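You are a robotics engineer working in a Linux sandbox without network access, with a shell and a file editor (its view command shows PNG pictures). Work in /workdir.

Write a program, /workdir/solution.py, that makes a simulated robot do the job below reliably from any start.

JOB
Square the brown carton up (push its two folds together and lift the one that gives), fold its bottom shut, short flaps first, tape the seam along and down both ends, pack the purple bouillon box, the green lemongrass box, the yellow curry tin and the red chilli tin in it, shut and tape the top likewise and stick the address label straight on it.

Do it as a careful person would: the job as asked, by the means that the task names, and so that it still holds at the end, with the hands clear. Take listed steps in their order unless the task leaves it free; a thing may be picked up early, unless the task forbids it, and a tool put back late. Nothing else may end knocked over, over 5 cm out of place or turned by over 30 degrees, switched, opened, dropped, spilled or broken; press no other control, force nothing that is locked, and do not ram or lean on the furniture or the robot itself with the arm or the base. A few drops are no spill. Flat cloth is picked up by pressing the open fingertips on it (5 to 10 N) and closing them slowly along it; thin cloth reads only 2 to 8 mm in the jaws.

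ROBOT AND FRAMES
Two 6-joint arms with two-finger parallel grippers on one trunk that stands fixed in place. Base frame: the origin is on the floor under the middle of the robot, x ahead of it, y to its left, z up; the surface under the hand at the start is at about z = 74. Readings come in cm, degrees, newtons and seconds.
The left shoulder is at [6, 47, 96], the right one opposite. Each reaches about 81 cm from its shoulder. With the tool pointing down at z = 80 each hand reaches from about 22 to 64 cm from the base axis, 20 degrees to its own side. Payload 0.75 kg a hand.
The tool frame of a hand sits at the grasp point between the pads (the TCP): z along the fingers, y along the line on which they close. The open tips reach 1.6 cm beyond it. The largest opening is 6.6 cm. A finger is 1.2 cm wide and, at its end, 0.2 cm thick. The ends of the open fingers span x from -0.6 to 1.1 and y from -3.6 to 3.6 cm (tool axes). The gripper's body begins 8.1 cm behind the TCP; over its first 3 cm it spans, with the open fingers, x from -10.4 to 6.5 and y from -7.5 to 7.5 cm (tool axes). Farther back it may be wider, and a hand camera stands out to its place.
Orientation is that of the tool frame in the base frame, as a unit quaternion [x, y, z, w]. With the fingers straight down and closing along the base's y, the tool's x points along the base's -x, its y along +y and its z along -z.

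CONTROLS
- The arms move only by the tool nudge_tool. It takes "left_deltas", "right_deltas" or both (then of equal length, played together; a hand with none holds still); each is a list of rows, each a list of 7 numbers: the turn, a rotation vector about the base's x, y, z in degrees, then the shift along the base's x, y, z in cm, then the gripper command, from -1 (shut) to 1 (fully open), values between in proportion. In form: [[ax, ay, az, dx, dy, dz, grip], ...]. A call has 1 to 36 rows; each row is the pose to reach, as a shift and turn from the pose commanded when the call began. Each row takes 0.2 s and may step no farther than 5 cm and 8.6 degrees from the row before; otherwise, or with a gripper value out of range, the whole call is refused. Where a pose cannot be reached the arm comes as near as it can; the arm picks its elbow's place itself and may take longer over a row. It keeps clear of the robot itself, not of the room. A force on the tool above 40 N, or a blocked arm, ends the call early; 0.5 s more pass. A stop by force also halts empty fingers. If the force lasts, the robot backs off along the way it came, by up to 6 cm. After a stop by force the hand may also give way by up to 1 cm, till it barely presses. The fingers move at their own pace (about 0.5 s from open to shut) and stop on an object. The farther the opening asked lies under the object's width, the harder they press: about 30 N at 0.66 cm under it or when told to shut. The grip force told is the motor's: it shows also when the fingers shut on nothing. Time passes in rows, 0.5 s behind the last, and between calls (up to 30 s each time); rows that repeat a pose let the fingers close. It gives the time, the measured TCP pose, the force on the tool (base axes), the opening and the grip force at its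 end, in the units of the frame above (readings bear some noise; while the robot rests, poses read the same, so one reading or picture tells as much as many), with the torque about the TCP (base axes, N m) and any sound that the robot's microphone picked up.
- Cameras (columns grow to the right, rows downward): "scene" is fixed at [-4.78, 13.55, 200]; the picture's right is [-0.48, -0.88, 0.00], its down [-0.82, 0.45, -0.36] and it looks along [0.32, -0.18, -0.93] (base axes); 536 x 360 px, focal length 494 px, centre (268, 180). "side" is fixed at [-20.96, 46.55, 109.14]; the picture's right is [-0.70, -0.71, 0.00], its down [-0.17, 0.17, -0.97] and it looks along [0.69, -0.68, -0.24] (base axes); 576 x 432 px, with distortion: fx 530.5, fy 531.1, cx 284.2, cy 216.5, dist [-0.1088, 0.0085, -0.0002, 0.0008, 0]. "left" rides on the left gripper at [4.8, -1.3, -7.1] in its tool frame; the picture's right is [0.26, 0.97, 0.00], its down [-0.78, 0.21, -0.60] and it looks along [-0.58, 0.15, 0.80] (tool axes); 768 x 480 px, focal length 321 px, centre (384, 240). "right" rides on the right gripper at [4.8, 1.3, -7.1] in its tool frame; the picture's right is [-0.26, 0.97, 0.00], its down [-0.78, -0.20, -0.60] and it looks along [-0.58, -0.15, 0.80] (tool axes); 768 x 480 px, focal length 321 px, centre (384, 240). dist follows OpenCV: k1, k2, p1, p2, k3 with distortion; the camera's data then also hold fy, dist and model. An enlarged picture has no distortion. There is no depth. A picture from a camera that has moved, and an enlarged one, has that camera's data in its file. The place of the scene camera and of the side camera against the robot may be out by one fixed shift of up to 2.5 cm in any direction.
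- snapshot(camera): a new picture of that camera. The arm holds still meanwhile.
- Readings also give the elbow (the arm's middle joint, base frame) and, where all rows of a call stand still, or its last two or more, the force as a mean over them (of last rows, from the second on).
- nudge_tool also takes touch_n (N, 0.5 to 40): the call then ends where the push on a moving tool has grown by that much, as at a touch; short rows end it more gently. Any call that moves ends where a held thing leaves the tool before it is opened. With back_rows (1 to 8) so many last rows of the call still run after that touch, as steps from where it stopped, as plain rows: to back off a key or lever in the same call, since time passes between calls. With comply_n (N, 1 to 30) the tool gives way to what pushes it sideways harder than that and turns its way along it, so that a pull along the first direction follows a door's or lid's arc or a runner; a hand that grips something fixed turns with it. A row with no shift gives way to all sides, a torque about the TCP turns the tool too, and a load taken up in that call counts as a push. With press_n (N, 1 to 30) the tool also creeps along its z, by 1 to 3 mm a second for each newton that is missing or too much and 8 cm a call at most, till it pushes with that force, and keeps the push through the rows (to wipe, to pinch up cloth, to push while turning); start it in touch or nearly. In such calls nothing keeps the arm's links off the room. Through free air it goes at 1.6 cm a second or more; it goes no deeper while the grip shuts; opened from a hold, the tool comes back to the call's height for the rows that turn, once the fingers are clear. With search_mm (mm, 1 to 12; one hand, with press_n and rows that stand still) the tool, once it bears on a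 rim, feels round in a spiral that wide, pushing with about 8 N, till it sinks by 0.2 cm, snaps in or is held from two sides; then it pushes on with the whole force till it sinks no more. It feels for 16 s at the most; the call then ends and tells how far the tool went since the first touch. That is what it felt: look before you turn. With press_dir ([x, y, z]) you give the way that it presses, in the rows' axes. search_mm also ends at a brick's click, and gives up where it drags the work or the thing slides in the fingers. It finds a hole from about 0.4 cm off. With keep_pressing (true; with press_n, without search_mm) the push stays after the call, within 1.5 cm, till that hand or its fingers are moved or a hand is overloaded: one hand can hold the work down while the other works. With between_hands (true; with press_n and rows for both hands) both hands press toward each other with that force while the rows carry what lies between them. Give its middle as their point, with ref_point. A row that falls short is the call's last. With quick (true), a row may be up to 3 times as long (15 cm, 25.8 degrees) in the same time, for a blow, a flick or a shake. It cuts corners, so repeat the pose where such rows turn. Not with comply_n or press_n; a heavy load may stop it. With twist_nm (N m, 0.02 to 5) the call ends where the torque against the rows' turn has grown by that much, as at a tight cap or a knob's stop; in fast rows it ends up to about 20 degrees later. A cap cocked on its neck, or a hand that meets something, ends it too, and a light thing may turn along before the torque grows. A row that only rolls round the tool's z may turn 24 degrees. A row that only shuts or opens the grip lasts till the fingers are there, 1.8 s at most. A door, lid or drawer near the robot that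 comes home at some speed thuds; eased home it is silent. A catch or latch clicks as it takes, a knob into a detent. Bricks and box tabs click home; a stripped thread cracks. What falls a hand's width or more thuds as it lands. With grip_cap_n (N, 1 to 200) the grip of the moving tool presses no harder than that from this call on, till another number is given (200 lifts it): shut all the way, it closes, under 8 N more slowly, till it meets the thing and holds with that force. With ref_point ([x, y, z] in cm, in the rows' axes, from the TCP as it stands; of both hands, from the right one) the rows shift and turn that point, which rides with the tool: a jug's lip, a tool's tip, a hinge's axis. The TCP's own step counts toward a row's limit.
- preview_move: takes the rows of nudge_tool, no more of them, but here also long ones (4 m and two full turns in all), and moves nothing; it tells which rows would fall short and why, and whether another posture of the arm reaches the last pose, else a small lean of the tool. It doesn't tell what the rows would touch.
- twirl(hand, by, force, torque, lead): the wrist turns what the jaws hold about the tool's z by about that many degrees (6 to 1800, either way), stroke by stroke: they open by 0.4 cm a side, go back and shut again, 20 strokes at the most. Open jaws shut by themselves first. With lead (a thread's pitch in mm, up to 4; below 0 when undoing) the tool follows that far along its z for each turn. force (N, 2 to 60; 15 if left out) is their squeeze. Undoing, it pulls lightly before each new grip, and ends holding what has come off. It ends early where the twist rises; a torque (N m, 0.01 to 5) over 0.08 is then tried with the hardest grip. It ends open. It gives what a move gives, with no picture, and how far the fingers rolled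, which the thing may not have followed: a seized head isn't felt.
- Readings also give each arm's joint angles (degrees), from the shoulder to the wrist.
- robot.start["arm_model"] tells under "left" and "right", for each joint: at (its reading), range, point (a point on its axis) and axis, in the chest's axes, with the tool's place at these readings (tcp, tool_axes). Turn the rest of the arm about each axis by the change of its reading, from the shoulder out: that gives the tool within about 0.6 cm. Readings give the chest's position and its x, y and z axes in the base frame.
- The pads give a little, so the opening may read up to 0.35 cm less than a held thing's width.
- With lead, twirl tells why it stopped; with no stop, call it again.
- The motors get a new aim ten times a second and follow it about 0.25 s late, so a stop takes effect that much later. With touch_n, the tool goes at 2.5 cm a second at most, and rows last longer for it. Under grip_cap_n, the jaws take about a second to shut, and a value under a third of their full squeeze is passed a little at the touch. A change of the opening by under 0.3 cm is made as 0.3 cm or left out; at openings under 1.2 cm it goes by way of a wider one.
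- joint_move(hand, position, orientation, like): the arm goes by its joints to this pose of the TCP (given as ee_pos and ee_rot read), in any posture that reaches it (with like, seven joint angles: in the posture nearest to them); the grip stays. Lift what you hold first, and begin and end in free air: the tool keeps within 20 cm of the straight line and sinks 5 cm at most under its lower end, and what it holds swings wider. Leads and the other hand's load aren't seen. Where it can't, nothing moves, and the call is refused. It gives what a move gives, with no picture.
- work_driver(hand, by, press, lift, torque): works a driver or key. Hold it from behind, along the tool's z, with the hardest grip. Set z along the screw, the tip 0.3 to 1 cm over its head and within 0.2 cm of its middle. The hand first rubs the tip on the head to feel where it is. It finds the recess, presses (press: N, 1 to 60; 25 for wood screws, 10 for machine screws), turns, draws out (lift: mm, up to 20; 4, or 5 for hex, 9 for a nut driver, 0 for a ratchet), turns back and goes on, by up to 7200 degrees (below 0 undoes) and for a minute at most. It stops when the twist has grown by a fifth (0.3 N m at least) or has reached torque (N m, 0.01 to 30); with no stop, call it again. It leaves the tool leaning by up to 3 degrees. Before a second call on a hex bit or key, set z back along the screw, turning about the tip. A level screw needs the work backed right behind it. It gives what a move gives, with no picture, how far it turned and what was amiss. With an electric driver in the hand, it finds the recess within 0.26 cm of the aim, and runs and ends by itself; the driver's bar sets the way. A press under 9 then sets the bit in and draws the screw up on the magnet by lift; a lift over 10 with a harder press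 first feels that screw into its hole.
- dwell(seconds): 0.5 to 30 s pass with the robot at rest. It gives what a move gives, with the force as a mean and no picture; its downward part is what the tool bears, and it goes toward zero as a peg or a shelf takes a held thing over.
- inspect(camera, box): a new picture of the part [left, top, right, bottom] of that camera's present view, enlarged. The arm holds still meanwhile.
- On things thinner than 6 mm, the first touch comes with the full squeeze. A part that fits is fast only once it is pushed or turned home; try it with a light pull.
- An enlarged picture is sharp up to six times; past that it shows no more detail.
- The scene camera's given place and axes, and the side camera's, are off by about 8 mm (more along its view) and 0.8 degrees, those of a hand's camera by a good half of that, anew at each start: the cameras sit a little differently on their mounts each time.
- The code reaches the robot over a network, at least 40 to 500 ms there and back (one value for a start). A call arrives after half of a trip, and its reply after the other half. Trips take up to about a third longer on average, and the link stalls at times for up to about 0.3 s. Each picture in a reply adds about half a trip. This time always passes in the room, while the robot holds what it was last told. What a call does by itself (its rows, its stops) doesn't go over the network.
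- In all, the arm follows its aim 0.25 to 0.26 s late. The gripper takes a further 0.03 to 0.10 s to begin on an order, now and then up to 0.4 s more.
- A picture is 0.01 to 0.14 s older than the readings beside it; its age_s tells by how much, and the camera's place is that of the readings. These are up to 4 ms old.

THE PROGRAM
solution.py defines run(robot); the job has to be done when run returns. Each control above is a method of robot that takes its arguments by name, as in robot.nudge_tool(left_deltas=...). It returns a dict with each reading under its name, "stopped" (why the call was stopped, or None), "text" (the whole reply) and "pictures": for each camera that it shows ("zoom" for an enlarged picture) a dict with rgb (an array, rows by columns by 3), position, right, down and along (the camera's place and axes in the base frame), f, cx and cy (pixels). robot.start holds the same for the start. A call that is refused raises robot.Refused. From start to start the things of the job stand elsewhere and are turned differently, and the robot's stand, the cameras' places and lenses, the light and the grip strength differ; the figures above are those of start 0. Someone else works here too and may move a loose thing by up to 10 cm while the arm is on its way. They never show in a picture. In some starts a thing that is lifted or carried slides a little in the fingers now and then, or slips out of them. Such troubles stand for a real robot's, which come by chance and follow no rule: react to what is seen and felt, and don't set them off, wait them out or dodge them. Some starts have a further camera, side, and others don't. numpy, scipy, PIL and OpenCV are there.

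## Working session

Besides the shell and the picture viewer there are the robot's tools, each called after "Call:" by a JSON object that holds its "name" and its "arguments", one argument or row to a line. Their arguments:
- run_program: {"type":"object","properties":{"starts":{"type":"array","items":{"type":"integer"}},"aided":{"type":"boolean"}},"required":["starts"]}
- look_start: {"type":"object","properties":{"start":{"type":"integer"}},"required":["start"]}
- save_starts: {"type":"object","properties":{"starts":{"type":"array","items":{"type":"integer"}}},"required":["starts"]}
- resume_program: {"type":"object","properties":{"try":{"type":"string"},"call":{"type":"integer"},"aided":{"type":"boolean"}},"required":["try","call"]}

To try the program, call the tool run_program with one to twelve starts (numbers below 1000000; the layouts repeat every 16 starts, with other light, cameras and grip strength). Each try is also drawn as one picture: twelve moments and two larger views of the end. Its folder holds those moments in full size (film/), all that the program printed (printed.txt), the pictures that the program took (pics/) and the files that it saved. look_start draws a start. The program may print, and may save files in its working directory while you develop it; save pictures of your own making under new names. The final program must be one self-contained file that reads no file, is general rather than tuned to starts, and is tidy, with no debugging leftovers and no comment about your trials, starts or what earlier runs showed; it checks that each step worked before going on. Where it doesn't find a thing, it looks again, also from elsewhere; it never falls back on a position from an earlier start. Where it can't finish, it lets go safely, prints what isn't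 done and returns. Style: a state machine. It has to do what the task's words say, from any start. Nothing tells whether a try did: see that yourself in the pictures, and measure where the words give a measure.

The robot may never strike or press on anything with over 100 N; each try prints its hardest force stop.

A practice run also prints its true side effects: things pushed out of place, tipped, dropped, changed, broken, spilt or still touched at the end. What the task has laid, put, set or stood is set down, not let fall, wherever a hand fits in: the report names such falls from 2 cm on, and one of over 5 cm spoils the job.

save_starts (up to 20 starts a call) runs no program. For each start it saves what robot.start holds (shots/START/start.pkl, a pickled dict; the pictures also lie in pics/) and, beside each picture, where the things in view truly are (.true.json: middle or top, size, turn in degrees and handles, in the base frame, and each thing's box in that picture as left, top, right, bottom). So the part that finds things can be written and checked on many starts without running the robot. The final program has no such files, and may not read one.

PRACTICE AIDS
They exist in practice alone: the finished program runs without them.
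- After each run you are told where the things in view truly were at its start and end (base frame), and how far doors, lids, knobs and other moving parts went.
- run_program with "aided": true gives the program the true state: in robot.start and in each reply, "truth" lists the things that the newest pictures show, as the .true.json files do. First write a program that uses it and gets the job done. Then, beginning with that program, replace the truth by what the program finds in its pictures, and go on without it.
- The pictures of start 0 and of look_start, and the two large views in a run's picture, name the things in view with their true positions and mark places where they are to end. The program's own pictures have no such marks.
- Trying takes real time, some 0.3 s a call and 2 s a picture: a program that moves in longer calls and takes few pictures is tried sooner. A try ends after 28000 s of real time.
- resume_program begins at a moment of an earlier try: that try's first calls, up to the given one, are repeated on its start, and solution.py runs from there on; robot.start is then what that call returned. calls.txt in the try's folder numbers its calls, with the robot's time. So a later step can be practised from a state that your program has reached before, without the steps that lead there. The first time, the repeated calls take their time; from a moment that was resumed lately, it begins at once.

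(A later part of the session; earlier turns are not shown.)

View /workdir/tmp/m.png

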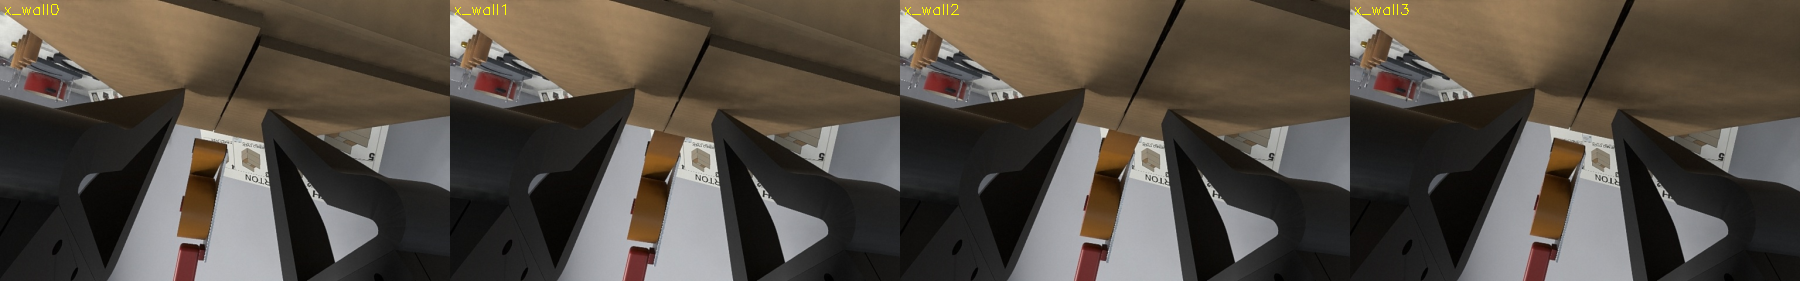

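```bash
cd /workdir && wc src/*.py && cat src/p6_job.py
```

```text
  163   615  4088 src/p1_geometry.py
  334  2112 16171 src/p2_arms.py
  267  1886 14530 src/p3_vision.py
  205  1452 10040 src/p4_things.py
  208  1124  9736 src/p5_bench.py
  695  4420 37052 src/p6_job.py
 1872 11609 91617 total


# ------------------------------------------------------------------- the job

TASKS = ('square the carton', 'fold its bottom', 'tape its bottom', 'pack the goods', 'fold its top', 'tape its top', 'stick the label on')
PINCH_U, SCOOP_TILT, SCOOP_DEPTH, TUBE = 13.0, 50, 2.3, 25.2


class Job(Bench):
    """Each state is a method that does one step, checks it and names the next state."""

    # Where to go on after trouble in a state, if not in the same one.
    AFTER_TROUBLE = dict(calibrate='survey', stand_up='make_room', square='make_room', long_flaps='short_flaps',
                         fetch_gun='review', tape='review', return_gun='review', check_tape='review')

    def __init__(self, robot):
        super().__init__(robot)
        self.done, self.depth, self.gun_home, self.gun_grip = 0, None, None, None

    def run(self, state='survey'):
        troubles = []
        while state:
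            try:
                state = getattr(self, state)()
            except (Trouble, self.hands.robot.Refused) as trouble:
                print(f'{state}: {trouble}')
                troubles.append((state, self.done, len(self.packed)))
                self.let_go()
                if troubles.count(troubles[-1]) > 4 or len(troubles) > 20:
                    print('Not done: ' + ', '.join(TASKS[self.done:]) + '.')
                    return
                state = self.AFTER_TROUBLE.get(state, state)
        print('The carton is packed, taped and labelled.')

    def let_go(self):
        """Put down what is held, open the hands and take them away; each part is tried whatever the others do."""
        def clear(arm):
            arm.held = np.zeros((0, 3))
            arm.goal = arm.pose
            arm.grip(min(OPEN, arm.width + 2.5), grip_cap_n=200)
            if self.hands.room(arm, arm.q) < 3:
                back = shifted(arm.goal, -4 * arm.goal[:3, 2])
                arm.move([back, shifted(back, Z * 6)], cm=1.5, loaded=True)
        put_back, self.put_back = self.put_back, None
        for step in [put_back] * bool(put_back) + [lambda: clear(self.right), lambda: clear(self.left),
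                                                   lambda: self.park(self.right), lambda: self.park(self.left)]:
            try:
                step()
            except (Trouble, self.hands.robot.Refused) as trouble:
                print(f'while letting go: {trouble}')

    # Looking round

    def survey(self):
        self.eyes.forget()
        self.hands.obstacles = {'unseen': [block(np.eye(4), (19, 85), (-100, 100), (0, 84))]}
        self.park(self.left, self.right)
        for view in self.views(self.flat.region, self.hands.arms):
            place = self.flat.seek(view)
            if place is not None:
                self.eyes.errors[30:] = place
                if self.eyes.calibrate(view if view.arm else self.eyes.scene(at(on_table(*place), FLAT_CARTON), 9), FLAT_CARTON):
                    return 'calibrate'
        raise Trouble('did not find the flat carton')

    def calibrate(self):
        """Picture the carton from widely different postures, which shows each joint's offset."""
        middle, rng = at(on_table(*self.eyes.errors[30:]), (7.5, 0, 0)), self.hands.rng
        for arm in self.hands.arms:
            postures = []
            while len(postures) < 40:
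                eye = middle + rng.uniform((max(-24, 21 - middle[0]), -25, 22), (14, 25, 38)) + Y * 8 * arm.sign
                T = arm.look_pose(eye, middle + rng.normal(0, (4, 4, 0)), heading(rng.uniform(0, 360)) + Z * rng.uniform(-0.3, 0.5))
                postures += [q for q in arm.postures(T) if arm.margin(q) > 8 and abs(q[3]) < 120 and self.hands.room(arm, q) > 5][:1]
            spread, chosen = np.array(postures) * (1, 1, 1, 0.6, 1, 0.3), [0]
            while len(chosen) < 9:
                chosen.append(int(np.linalg.norm(spread[:, None] - spread[chosen], axis=2).min(1).argmax()))
            fitted = 0
            while chosen:
                k = min(chosen, key=lambda k: np.abs(postures[k] - arm.q).sum())
                chosen.remove(k)
                arm.travel(postures[k])
                self.hands.call('dwell', seconds=0.5)
                fitted += self.eyes.calibrate(self.eyes.hand(arm), FLAT_CARTON)
            self.park(arm)
            if fitted < 6:
                raise Trouble(f'the {arm.side} camera\'s pictures of the carton do not agree')
        return 'take_stock'

    def take_stock(self):
        for things in ([self.flat], self.goods + [self.label], [self.gun]):
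            self.locate(things, self.hands.arms)
        del self.hands.obstacles['unseen']
        self.edge = min(thing.points[:, 0].min() for thing in self.goods + [self.flat])
        self.work = V(np.clip(self.edge + 11.5, 40, 41), -14.5, -46)
        return 'make_room'

    # Squaring the carton

    @staticmethod
    def scoop_pose(T, v, z):
        return T @ tip_pose(aim(tilt(Y, SCOOP_TILT), X), V(PINCH_U, v, z), 3.5)

    @staticmethod
    def raising(T, table, *stages):
        """Tool poses under the carton's near edge, by its angle, by how far its far edge has slid on and by the opening."""
        return [T @ pose(aim(tilt(Y, min(SCOOP_TILT, 88 - a)), X), V(PINCH_U, 12.7 + slid, table + 0.5) - TUBE * V(0, cosd(a), -sind(a)))
                @ pose(p=(0, -width / 2, SCOOP_DEPTH - TIP)) for a, slid, width in stages]

    def scoop_path(self, T):
        return [self.scoop_pose(T, -13.8, z) for z in (8, 0)] + self.raising(T, 0, (5, 0, OPEN), (45, 1, 0), (88, -13, 0))

    def holding_down(self, T, blocks):
        """The left hand's way down onto the flat carton, as near to the right hand as it reaches, or None."""
        for x, y in ((4, 2), (0, 0), (-2, -4), (-5, -4), (-8, -4), (-8, -9)):
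            p = at(T, (x, y, 1.2))
            for lean in (25, 35, 44):
                path = [tip_pose(aim(tilt((p - self.left.shoulder) * (1, 1, 0), lean), -Z), p + Z * z) for z in (7, 0)]
                if self.hands.allows(self.left, path, blocks, OPEN):
                    return path
        return None

    def sweep(self, place):
        """Places that the flat carton passes on its way to a new one."""
        return [place_of(blend(self.flat.posed(self.flat.place) @ pose(p=7.5 * X), on_table(*place) @ pose(p=7.5 * X), t) @ pose(p=-7.5 * X))
                for t in np.linspace(0, 1, 5)]

    def in_the_way(self, blocks):
        return [good for good in self.goods if distance(blocks, at(good.pose, good.hull)).min() < 0.4]

    def scoop_place(self):
        """The nearest place of the flat carton at which the right hand has room to scoop it up."""
        rim = grid(*self.flat.extents[0][:2], (1, 1), 9)[::9]
        fixed, now = self.gun.blocks() + self.label.blocks(), at(self.flat.pose, rim)
        low, high = np.minimum(now.min(0), (0, -49, 0)), np.maximum(now.max(0), (63, 20, 99))
        room = min(0.8, distance(fixed, now).min() - 0.05)
        moves = [(np.hypot(x, y) + 0.3 * abs(a), x, y, a) for x in np.arange(-9, 18, 1.5) for y in np.arange(-12, 13, 1.5) for a in range(-24, 41, 4)]
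        best = None
        for cost, x, y, a in sorted(moves):
            if best and cost > best[0]:
                break
            middle = at(self.flat.pose, 7.5 * X) + (x, y, 0)
            place = place_of(pose(turn(Z, self.flat.place[2] + a), middle) @ pose(p=-7.5 * X))
            T, spare = on_table(*place), 0.9 * (cost > 0)
            start = self.scoop_pose(T, -13.8, 0)
            hand = at(start, self.right.shapes[-1])
            if min(start[0, 3] - self.edge + 1.5, distance(FURNITURE[1:], hand).min() + 0.3, distance(fixed, hand).min() - 0.5) < spare:
                continue
            if self.right.plan(self.scoop_path(T))[0] < 5 + spare * 3 or not self.holding_down(shifted(T, -Y * spare), fixed):
                continue
            way = self.sweep(place)
            swept = np.vstack([at(on_table(*p), rim) for p in way])
            if distance(fixed, swept).min() > room and (swept >= low - 0.1).all() and (swept <= high + 0.1).all():
                blocks = [b for p in way[1:] if cost > 0 for b in self.flat.blocks(p)] + [block(T, (2, 22), (-28, -12), (0, 5))]
                cost += 7 * len(self.in_the_way(blocks))
                if not best or cost < best[0]:
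                    best = cost, place, blocks
        if not best:
            raise Trouble('no room to pick the carton up')
        return best[1:]

    def make_room(self):
        """Clear the goods from where the carton is worked on, and draw it to where it can be picked up."""
        self.park(self.left, self.right)
        self.locate([self.flat] + self.goods, self.hands.arms)
        place, needed = self.scoop_place()
        needed += [block(on_table(*self.work), (-15, 15), (-15, 15), (0, 18), 15)]
        blocking = self.in_the_way(needed) or [good for good in self.goods if not self.gettable(good, good.place)]
        if blocking:
            if not any(self.move_aside(good, needed) for good in blocking):
                raise Trouble('no free place for the goods')
            return 'make_room'
        if norm(place - self.flat.place) < 0.1:
            return 'stand_up'
        arm, old = self.right, self.flat.place
        away = bearing(at(self.flat.pose, 7.5 * X) - arm.shoulder) - old[2]
        K = tip_pose(aim(tilt(heading(away), 15), -heading(away)), V(7.5, 0, 1.0))
        arm.grip(OPEN, hold=0)
        arm.goto([shifted(self.flat.pose @ K, Z * 6), on_table(*place) @ K])
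        self.sight(self.flat, arm)
        arm.move(shifted(self.flat.pose @ K, Z * 1.0))
        arm.feel(-Z, 3)
        sink = arm.goal[2, 3] - (self.flat.pose @ K)[2, 3] - 0.3
        arm.move([shifted(on_table(*p) @ K, Z * sink) for p in self.sweep(place)], cm=1, deg=3, loaded=True)
        arm.shift(Z * 7, loaded=True)
        self.park(arm)
        self.locate([self.flat], self.hands.arms)
        if norm(self.flat.place - place) > 0.7 * norm(old - place) + 0.7:
            raise Trouble('the carton did not follow the hand')
        return 'make_room'

    def stand_up(self):
        """While the left hand holds the carton down, slide a finger under its back flap; raise it on its far edge and grip it."""
        left, arm = self.hands.arms
        self.hands.move({}, {left: OPEN, arm: OPEN}, hold=0)
        arm.goto(self.scoop_path(self.flat.pose))
        self.sight(self.flat, arm)
        T = self.flat.pose
        hold = self.holding_down(T, self.hands.blocks(['carton']))
        if not hold:
            raise Trouble('no place to hold the carton down')
        left.goto(hold)
        self.hands.move({left: shifted(hold[1], Z * 0.8), arm: self.scoop_pose(T, -13.8, 1.0)}, cm=2)
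        left.feel(-Z, 3.5)
        left.shift(-Z * 0.7, loaded=True)
        table = at(arm.feel(-Z, 3), (0, 3.5, TIP))[2] - TABLE
        arm.move([self.scoop_pose(T, v, table + z) for v, z in ((-13.8, 0.25), (-12.0, 0.35), (-10.7, 1.0))], cm=0.35, loaded=True)
        if arm.lag @ T[:3, 1] > 1:
            raise Trouble('the finger did not get under the flap')
        left.shift(Z * 8, loaded=True)
        self.park(left)
        stages = [(a, a / 45, np.interp(a, (10, 38, 42), (OPEN, 1.3, 0))) for a in np.linspace(6, 44, 20)]
        stages += stages[-1:] * 3
        arm.play(self.raising(T, table, *stages), [width for *_, width in stages], loaded=True)
        if not 0.06 < arm.width < 0.55:
            raise Trouble('the back flap is not between the fingers')
        arm.move(self.raising(T, table, (60, -3, 0), (75, -8, 0), (88, -13, 0)), cm=2, loaded=True, carrying=True)
        arm.shift(Z * (TABLE + TUBE - SCOOP_DEPTH - 0.2 - arm.tip[2]), cm=0.5, loaded=True)
        arm.grip(1.4)
        arm.shift(-Z * 1.5, cm=0.5, loaded=True)
        arm.grip(0, hold=2)
        if arm.width < 0.06:
            raise Trouble('missed the flap')
        self.depth = TABLE + TUBE - arm.tip[2]
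        del self.hands.obstacles['carton']
        return 'square'

    def square(self):
        """With the carton in the air, push its left fold round until the creases stay square; then set it down."""
        left, right = self.hands.arms
        tip_level = TABLE + TUBE - self.depth
        back = pose(turn(Z, -45), (43, -11, TABLE + 7))
        held = lambda T: T @ tip_pose(aim(-Z, X), Z * (tip_level - TABLE))
        right.move([shifted(blend(right.goal, held(back), 0.15), Z * 5), held(back)], carrying=True)
        self.hands.obstacles['carton'] = [block(back, (-25, 14), (-1.5, 1.5), (0, TUBE))]

        def post(angle, off=0.0):
            along, out = -heading(angle), heading(angle + 90)
            pointing = -60 + 0.45 * (wrap(bearing(-out) - 45) + 60)
            return tip_pose(aim(heading(pointing), -Z), at(back, -9 * X + 11 * along + (0.4 + off) * out + Z * (TUBE - 9)))
        left.grip(0, hold=0)
        left.goto([shifted(post(0, 8), Z * 6), post(0, 6)] + [post(a) for a in range(0, 140, 20)])
        left.move([post(0, 6), post(0, 1)])
        self.box, first = Box((0, 0, -45), 88, False), 0
        for _ in range(3):
            left.move([post(a) for a in np.linspace(first, 152, 12)], cm=2, hold=5, loaded=True)
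            left.move([post(a) for a in np.linspace(152, 85, 6)[1:]] + [post(80, 3)], loaded=True)
            first = 80
        left.move(post(80, 8))
        down = on_table(*self.work) @ pose(p=(-2, 7.68, 0))
        self.hands.move({left: shifted(left.goal, V(-3, 14, 4)), right: held(down)}, cm=1.5, loaded=True)
        right.grip(4)
        right.move(down @ tip_pose(aim(tilt(Y, 20), X), Z * (TUBE + 3)), loaded=True)
        self.box = Box(self.work, 88, False)
        self.note(self.box)
        self.park(left, right)
        self.see_box()
        if abs(self.box.state[3] - 90) > 9:
            raise Trouble('the carton is not square')
        self.done = 1
        return 'short_flaps'

    # Folding

    def pinch_flap(self, arm, k, x, leans, goal=None, angles=()):
        """Take hold of a flap in a way that lets the hand carry the carton to a goal and turn the flap to the angles.
        Gives the tool's pose in the hinge's frame as a function of the flap's angle."""
        hinge, a0 = self.box.hinge(k), self.box.flaps[k]
        then = hinge if goal is None else on_table(*goal) @ inv(self.box.pose) @ hinge
        path = lambda how: ([hinge @ flap_pinch(a0, *how, r, x) for r in (10.5, 5.3)]
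                            + [then @ flap_pinch(a, *how, 5.3, x) for a in (a0, *angles)])
        how = arm.choose([(camera, lean) for camera in (1, -1) for lean in leans], path)
        arm.grip(5, hold=0)
        arm.goto(path(how))
        self.see_box(arm)
        arm.move(self.box.hinge(k) @ flap_pinch(self.box.flaps[k], *how, 5.3, x), cm=1.5)
< truncated lines 285-410 >
...t hangs."""
        arm, gun = self.right, self.gun
        self.locate([gun], [arm])
        grip = lambda twist: gun.pose @ pose(aim(-Z, heading(twist)), (-11.4, -1.8, GUN_LEVEL + 0.1))
        path = lambda twist: [shifted(grip(twist), Z * 9), grip(twist)] + self.gun_lift(grip(twist))
        twist = max(range(-16, 17, 2), key=lambda twist: min(arm.plan(path(twist))[0], 4) - abs(twist) / 10)
        arm.grip(OPEN, hold=0)
        arm.goto(path(twist))
        self.sight(gun, arm)
        arm.move(grip(twist), cm=1.5)
        arm.grip(0, grip_cap_n=200)
        if not 1.4 < arm.width < 3:
            raise Trouble('missed the gun\'s handle')
        self.gun_home, self.put_back = grip(twist), self.lay_gun
        self.gun_grip = pose(aim(V(1, 0, -1), X), (-11.4, -1.8, -0.4))
        arm.move(self.gun_lift(self.gun_home), deg=8, loaded=True, carrying=True)
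        del self.hands.obstacles[gun.name]
        for wide in (True, False):
            arm.move(self.with_gun(18, 2.5, -5), cm=2.5, deg=4, hold=3, loaded=True, carrying=True)
            self.see_gun(wide)
        return 'tape'

    def with_gun(self, x, z, lean):
        return self.box.pose @ pose(p=Z * self.box.top) @ gun_pose(x, z, lean) @ self.gun_grip

    def see_gun(self, wide):
        """Fit the gun's pose in the hand; it swivels about the line between the pads."""
        tool, G = self.right.pose, inv(self.gun_grip)
        views = [self.eyes.hand(self.left), self.eyes.scene(at(tool @ G, GUN_TAPE), 8)]
        model = lambda x: at(tool @ nudged(x, np.zeros(3)) @ G, GUN_TAPE)
        start = likeliest(views, 'tape', model, [V(0, 0, 0, 0, a, 0) for a in (sorted(range(-24, 25, 2), key=abs) if wide else [0])])
        fit = Fit(views, 'tape', model, start, (0.6, 0.3, 0.6, 1.5, 3, 1.5), 16)
        if fit.share < 0.25 or fit.count < 30:
            raise Trouble('cannot see how the gun hangs')
        self.gun_grip = inv(nudged(fit.x, np.zeros(3)) @ G)

    def tape(self):
        """Roll the tape up the right wall, along the seam and down the left wall, then tip the blade into it."""
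        left, right = self.hands.arms
        top = self.box.pose @ pose(p=Z * self.box.top)
        right.move(self.with_gun(15.5, -4.5, -10), cm=1.5, hold=2, loaded=True, carrying=True)
        sag = Z * right.lag[2]

        def roll(*waypoints, **how):
            right.move([shifted(self.with_gun(*w), sag) for w in waypoints], loaded=True, carrying=True, **how)
        roll((12.3, -4.8, -10), (10.3, -4.8, -10), cm=1, hold=2)
        roll((10.3, -0.6, -10), (9.8, -0.2, -10), (8, -0.2, -3), (1, -0.2, 0), cm=0.6)
        brace = lambda y, z, x=-4: top @ tip_pose(aim(tilt(V(0.45, -1, 0), 52), -Z), V(x, y, z))
        left.shift(Z * 7, cm=1.5, loaded=True)
        left.move([shifted(left.goal, top[:3, :3] @ V(-3, 6, 1)), brace(11, 4.5, -7), brace(5.8, 2)], 0)
        left.move(brace(6.8, -3.5), cm=1, loaded=True)
        roll((-9.5, -0.2, 0), cm=0.8)
        roll(*[(-9.7 - lean / 104, 0.2, lean) for lean in (13, 26, 39, 52)], cm=2, deg=4)
        roll((-12.8, 0.5, 52), (-13, -0.7, 52), (-10.3, -1.5, 52), (-9.8, -2.7, 52), (-9.3, -4, 52), cm=0.6, deg=3)
        for lean in (40, 30, 22):
            roll((-9.3, -4.3, lean), cm=0.7, deg=3)
            if 'snap' in self.hands.heard:
                break
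        roll((-14.5, -3.5, 35), (-15, 2.5, 42), cm=1.5)
        left.move([brace(7.5, 3), brace(14, 5, -10)], loaded=True)
        return 'return_gun'

    def lay_gun(self):
        """Set the gun's nose on the table where it lay, and lower the handle."""
        arm, home = self.right, self.gun_home
        if arm.width < 1.4:
            raise Trouble('the gun has slipped from the hand')
        x = at(inv(self.box.pose), at(arm.pose @ inv(self.gun_grip), ROLLER))[0]
        out = min(4, 46 - norm((home[:3, 3] - arm.shoulder)[:2]))
        lay = [shifted(home, home[:3, 0] * s + Z * (z - 3)) for s, z in
               ((out, 31), (out, 25.5), (out - 6.3, 22.6), (out - 11.7, 18.5), ((out - 11.7) / 2, 13), (0, 6.8), (0, 3.2))]
        over = [self.with_gun(max(x, -11), 4, 25 * (x < 0)), self.with_gun(max(x, 0), 4, 0), self.with_gun(14, 4, 0)]
        arm.move(over + self.gun_lift(home)[-2:2:-1] + lay[:1], deg=8, loaded=True, carrying=True)
        arm.move(lay[1:], cm=1.5, loaded=True, carrying=True)
        arm.grip(OPEN)
        arm.shift(Z * 11, loaded=True)
        self.gun.place = place_of(home @ pose(np.diag([1, -1, -1]), (11.4, -1.8, 0)))
        self.note(self.gun)

    def return_gun(self):
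        self.park(self.left)
        self.put_back = None
        self.lay_gun()
        self.park(self.right)
        self.locate([self.gun], [self.right])
        return 'check_tape'

    def check_tape(self):
        box = self.box
        self.see_box()
        seam = at(box.pose, [(x, y, box.top) for x in np.arange(-10.5, 11, 0.5) for y in (-0.7, 0.7)])
        shares = [coverage(self.eyes.scene(box.points), 'tape', seam)]
        for arm in self.hands.arms:
            end = at(box.pose, [(-11.35 * arm.sign, y, box.top - z) for z in (0.8, 1.6, 2.4, 3.2) for y in (-0.7, 0.7)])
            sides = [box.pose[:3, :3] @ V(-x * arm.sign, y, 14) for x in (11, 16) for y in (-6, 0, 6)]
            shares.append(coverage(self.peek(arm, end.mean(0), sides), 'tape', end))
            self.park(arm)
        if None in shares or min(shares) < 0.85:
            raise Trouble('the tape does not cover the seam and both ends')
        self.done = 6 if box.upright else 3
        return 'stick_label' if box.upright else 'turn_over'

    def review(self):
        """After trouble with the taping: fold again if the flaps have opened, else hold the carton for another strip."""
        box, left = self.box, self.left
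        self.see_box(unsure=(FRONT, BACK))
        if box.flaps[[FRONT, BACK]].min() < 75:
            return 'long_flaps'
        press = lambda z: box.pose @ tip_pose(aim(tilt(X, 45), -X), V(-5, 0, box.top + z))
        left.grip(4.5, hold=0)
        left.goto([press(5), press(-3)])
        left.move(press(-3), cm=1, loaded=True)
        return 'fetch_gun'

    # Turning over and packing

    def turn_over(self):
        """Clasp two opposite edges, roll the carton over about the line between the hands and set it down."""
        box, corner = self.box, V(11.35 - 3.3 * sind(40), 3.3 * cosd(40) - 7.85, 0)
        spot, last = V(self.work[0], self.work[1] + 1.5), -88
        self.see_box()

        def clasp(arm, middle, line, roll, pitch, press):
            B = pose(turn(heading(line), roll) @ turn(Z, line - bearing(corner)), middle)
            inward = arm.sign * heading(-40)
            R = B[:3, :3] @ aim(inward, Z)
            return tip_pose(turn(np.cross(Z, R[:, 2]), 90 - pitch) @ R, at(B, -arm.sign * corner + inward * press))

        def legs(way):
            a, b, c = at(box.pose, Z * 11.5), V(43, -8, TABLE + 23), V(*spot, TABLE + 6.4)
            line = box.state[2] + bearing(corner)
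            return [[(a + Z * 5, line, 0, 50, -5.5), (a, line, 0, 50, -4.5)], [(a, line, 0, 50, 1.3)],
                    [(a + Z * 5, line, 0, 50, 1.3), (b, -85, 0, 90, 1.6)], [(b, -85, way * r, 90, 1.6) for r in range(30, 181, 30)],
                    [(c + Z * 7, last, 180, 50, 1.3), (c, last, 180, 50, 1.3)],
                    [(c, last, 180, 50, -1), (c + Z * 2, last, 180, 48, -4.5), (c + Z * 8, last, 180, 48, -7)]]
        path = lambda arm, way: [clasp(arm, *x) for leg in legs(way) for x in leg]
        way = max((1, -1), key=lambda way: min(arm.plan(path(arm, way))[0] for arm in self.hands.arms))
        self.hands.move({}, {arm: OPEN for arm in self.hands.arms}, hold=0)
        for arm in self.hands.arms:
            arm.goto(path(arm, way))
        self.see_box(*self.hands.arms)
        for k, (leg, cm) in enumerate(zip(legs(way), (2, 1, 2, 2, 1.5, 1.5))):
            self.hands.move({arm: [clasp(arm, *x) for x in leg] for arm in self.hands.arms}, cm=cm, deg=6, loaded=k > 0)
        self.box = Box((*spot, last + bearing(corner)), 90, True)
        self.note(self.box)
        return 'open_top'

    def open_top(self):
        """Bend the long flaps outward, so that the hand fits in."""
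        left, right = self.hands.arms
        box = self.box
        self.park(left, right)
        self.see_box(unsure=range(4))
        self.centre_box()
        pinches = {right: (FRONT, self.pinch_flap(right, FRONT, 3, (-30, -15, 0, 15, 30), angles=(-55,))),
                   left: (BACK, self.pinch_flap(left, BACK, 5, (45,), angles=(-55,)))}
        flare = lambda angles, r=5.3, **how: self.hands.move(
            {arm: [box.hinge(k) @ shifted(pinch(a, r), Y * min(0, a + 20) / 15 * (arm is left)) for a in angles]
             for arm, (k, pinch) in pinches.items()}, loaded=True, **how)
        flare((-20, -37, -55), deg=5, hold=6)
        flare((-37, -24))
        self.hands.move({}, {left: 4, right: 4}, loaded=True)
        flare((-24,), 12.5)
        box.flaps[[FRONT, BACK]] = -24
        self.note(box)
        self.park(left, right)
        self.see_box()
        if box.flaps[[FRONT, BACK]].max() > -14:
            raise Trouble('the top does not stay open')
        return 'pack'

    def packing_path(self, good, K, facing, roll):
        """Tool poses down into the carton: the boxes lie side by side in its middle, clear of the short flaps' swing,
        and each tin stands on a box. The hand rolls to reach a side while its body stays between the flaps."""
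        under = next((g for g in self.packed if g.row == good.row), None) if good.round else None
        x, y = at(inv(self.box.pose), under.pose[:3, 3])[:2] * (1, good.row) if under else (0, 3.25)
        path = []
        for z, share in ((19.5 - good.level, 0), (8, 0), (4, 1), (0, 1)):
            T = pose(turn(X, roll * good.row * share) @ turn(Z, facing - bearing(K[:3, 0])))
            foot = V(np.clip(x, -0.5, 0.5), np.clip(y, 3, 4) * good.row * share, good.level + z - at(T, good.hull)[:, 2].min())
            path.append(self.box.pose @ shifted(T, foot) @ K)
        return path

    def pack(self):
        arm, box, good = self.right, self.box, self.loose[0]
        self.park(self.left, self.right)
        self.see_box()
        if self.find_inside(good, arm, glance=True):
            return 'pack' if self.loose else 'short_flaps'
        self.locate(self.loose, self.hands.arms)
        grasps = list(self.packing_grasps(good, good.place))
        if not grasps:
            self.bring_in_reach(good)
            return 'pack'
        K = arm.choose(grasps, lambda K: [good.pose @ K])
        self.take(good, arm, K)
        good.level = self.floor_for(good)

        def worth(how):
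            path = self.packing_path(good, K, *how)
            hand = np.vstack([at(T, arm.shapes[round(good.width + 1)]) for T in dense(path, 1.5)])
            return min(distance(box.shell(), hand).min(), 1.5) - how[1] / 40 + min(arm.plan(path)[0], 5)
        try:
            how = max([(facing, roll) for facing in (0, 180) for roll in range(4, 21, 2)], key=worth)
            arm.goto(self.packing_path(good, K, *how))
            self.check_grip(good, arm)
            self.see_box(arm)
            path = self.packing_path(good, K, *how)
            arm.move(path[0])
            arm.settle(path[0], 1)
            path = [shifted(T, arm.lag) for T in path]
            arm.move(path[1], cm=2, carrying=True)
            arm.move(path[2:], cm=1.2, loaded=True, carrying=True)
        finally:
            good.level = 0.0
        self.release(good, arm)
        arm.move(path[2::-1], cm=2, loaded=True)
        if not self.find_inside(good, arm):
            raise Trouble(f'the {good.name} is not in the carton')
        return 'pack' if self.loose else 'short_flaps'

    def floor_for(self, good):
        return 2 * BOARD + sum(g.height for g in self.packed if g.row == good.row)

    def find_inside(self, good, arm, glance=False):
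        """Look into the carton for a good; one that is found there counts as packed."""
        x, y = self.box.state[:2]
        target = V(x, y, TABLE + 3)
        view = self.eyes.scene(self.box.points) if glance else self.peek(arm, target, [Z * 31 + heading(a) * 2 for a in (0, 180)])
        good.level = self.floor_for(good)
        place = good.seek(view, (x - 10, x + 10, y - 10, y + 10))
        if place is None or (np.abs(at(inv(self.box.pose), V(*place[:2], 0))[:2]) > (10, 6.5)).any():
            good.level = 0.0
            return False
        good.place = place
        good.fit([view], place)
        self.hands.obstacles.pop(good.name, None)
        self.packed.append(good)
        self.done = 3 if self.loose else 4
        return True

    # The label

    def stick_label(self):
        """Draw the label off its feeder, lay it along the back flap and dab it down with the other hand."""
        left, right = self.hands.arms
        box, label = self.box, self.label
        self.see_box()
        self.locate([label], self.hands.arms)
        flat_hand = aim(tilt(X, 65), -Y)
        end = lambda x, z=0.0: label.pose @ tip_pose(flat_hand, V(x - 5.7, 0, 7.5 + z))
        left.grip(3.5, hold=0)
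        left.goto([end(-5, 3), end(-3), end(1.3), end(-8, 15)])
        self.sight(label, left)
        left.move(end(-2.5))
        left.settle(end(-2.5), 1)
        left.shift(label.pose[:3, 0] * 3.8, cm=1)
        left.grip(0)
        left.move([end(-2, 1.5), end(-6, 6), end(-8, 15)], cm=0.9, loaded=True)
        top = lambda: box.pose @ pose(p=(0, 3, box.top))
        lay = lambda x, z: top() @ tip_pose(flat_hand, V(x, 0, z))
        dab = lambda x, z: top() @ tip_pose(aim(tilt(V(-1, 1, 0), 25), -Y), V(x, 0, z))
        right.grip(0, hold=0)
        right.goto([dab(11, 9), dab(3, 0), dab(-4, 0)])
        left.held = grid((-4, 4), (-7, 7), (2, 12), 3)
        left.goto([lay(-2.5, 13), lay(-4.4, 0.6)])
        self.see_box(right, needed=False)
        left.move(lay(-2.5, 11))
        left.move([lay(-2.5, 6.3), lay(-3.5, 4), lay(-4.4, 0.6)], cm=0.8, loaded=True)
        left.held = np.zeros((0, 3))
        right.move([dab(3.8, 3), dab(3.8, -0.6), dab(3.8, -0.6), dab(3.8, 1.5), dab(0, 1.5), dab(0, -0.6)], cm=1.2, loaded=True)
        left.grip(0.8)
        left.move(lay(-8, 1.2), cm=0.5, loaded=True)
        left.move(lay(-14, 6))
        for x in (-2.5, -4.6):
            right.move([shifted(right.goal, Z * 2.1), dab(x, 1.5), dab(x, -0.6)], cm=1.2, loaded=True)
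        right.shift(Z * 8, loaded=True)
        self.park(left, right)
        return 'check_label'

    def check_label(self):
        box, label = self.box, self.label
        self.see_box()
        label.level = box.top - 7.5
        if not label.fit([self.eyes.scene(box.points)], place_of(box.pose @ pose(p=3 * Y)), 2.0, 25):
            raise Trouble('the label is not on the carton')
        if abs(wrap(label.place[2] - box.state[2])) > 6:
            raise Trouble('the label is askew')
        self.done = 7
        return None


def run(robot):
    Job(robot).run()
```

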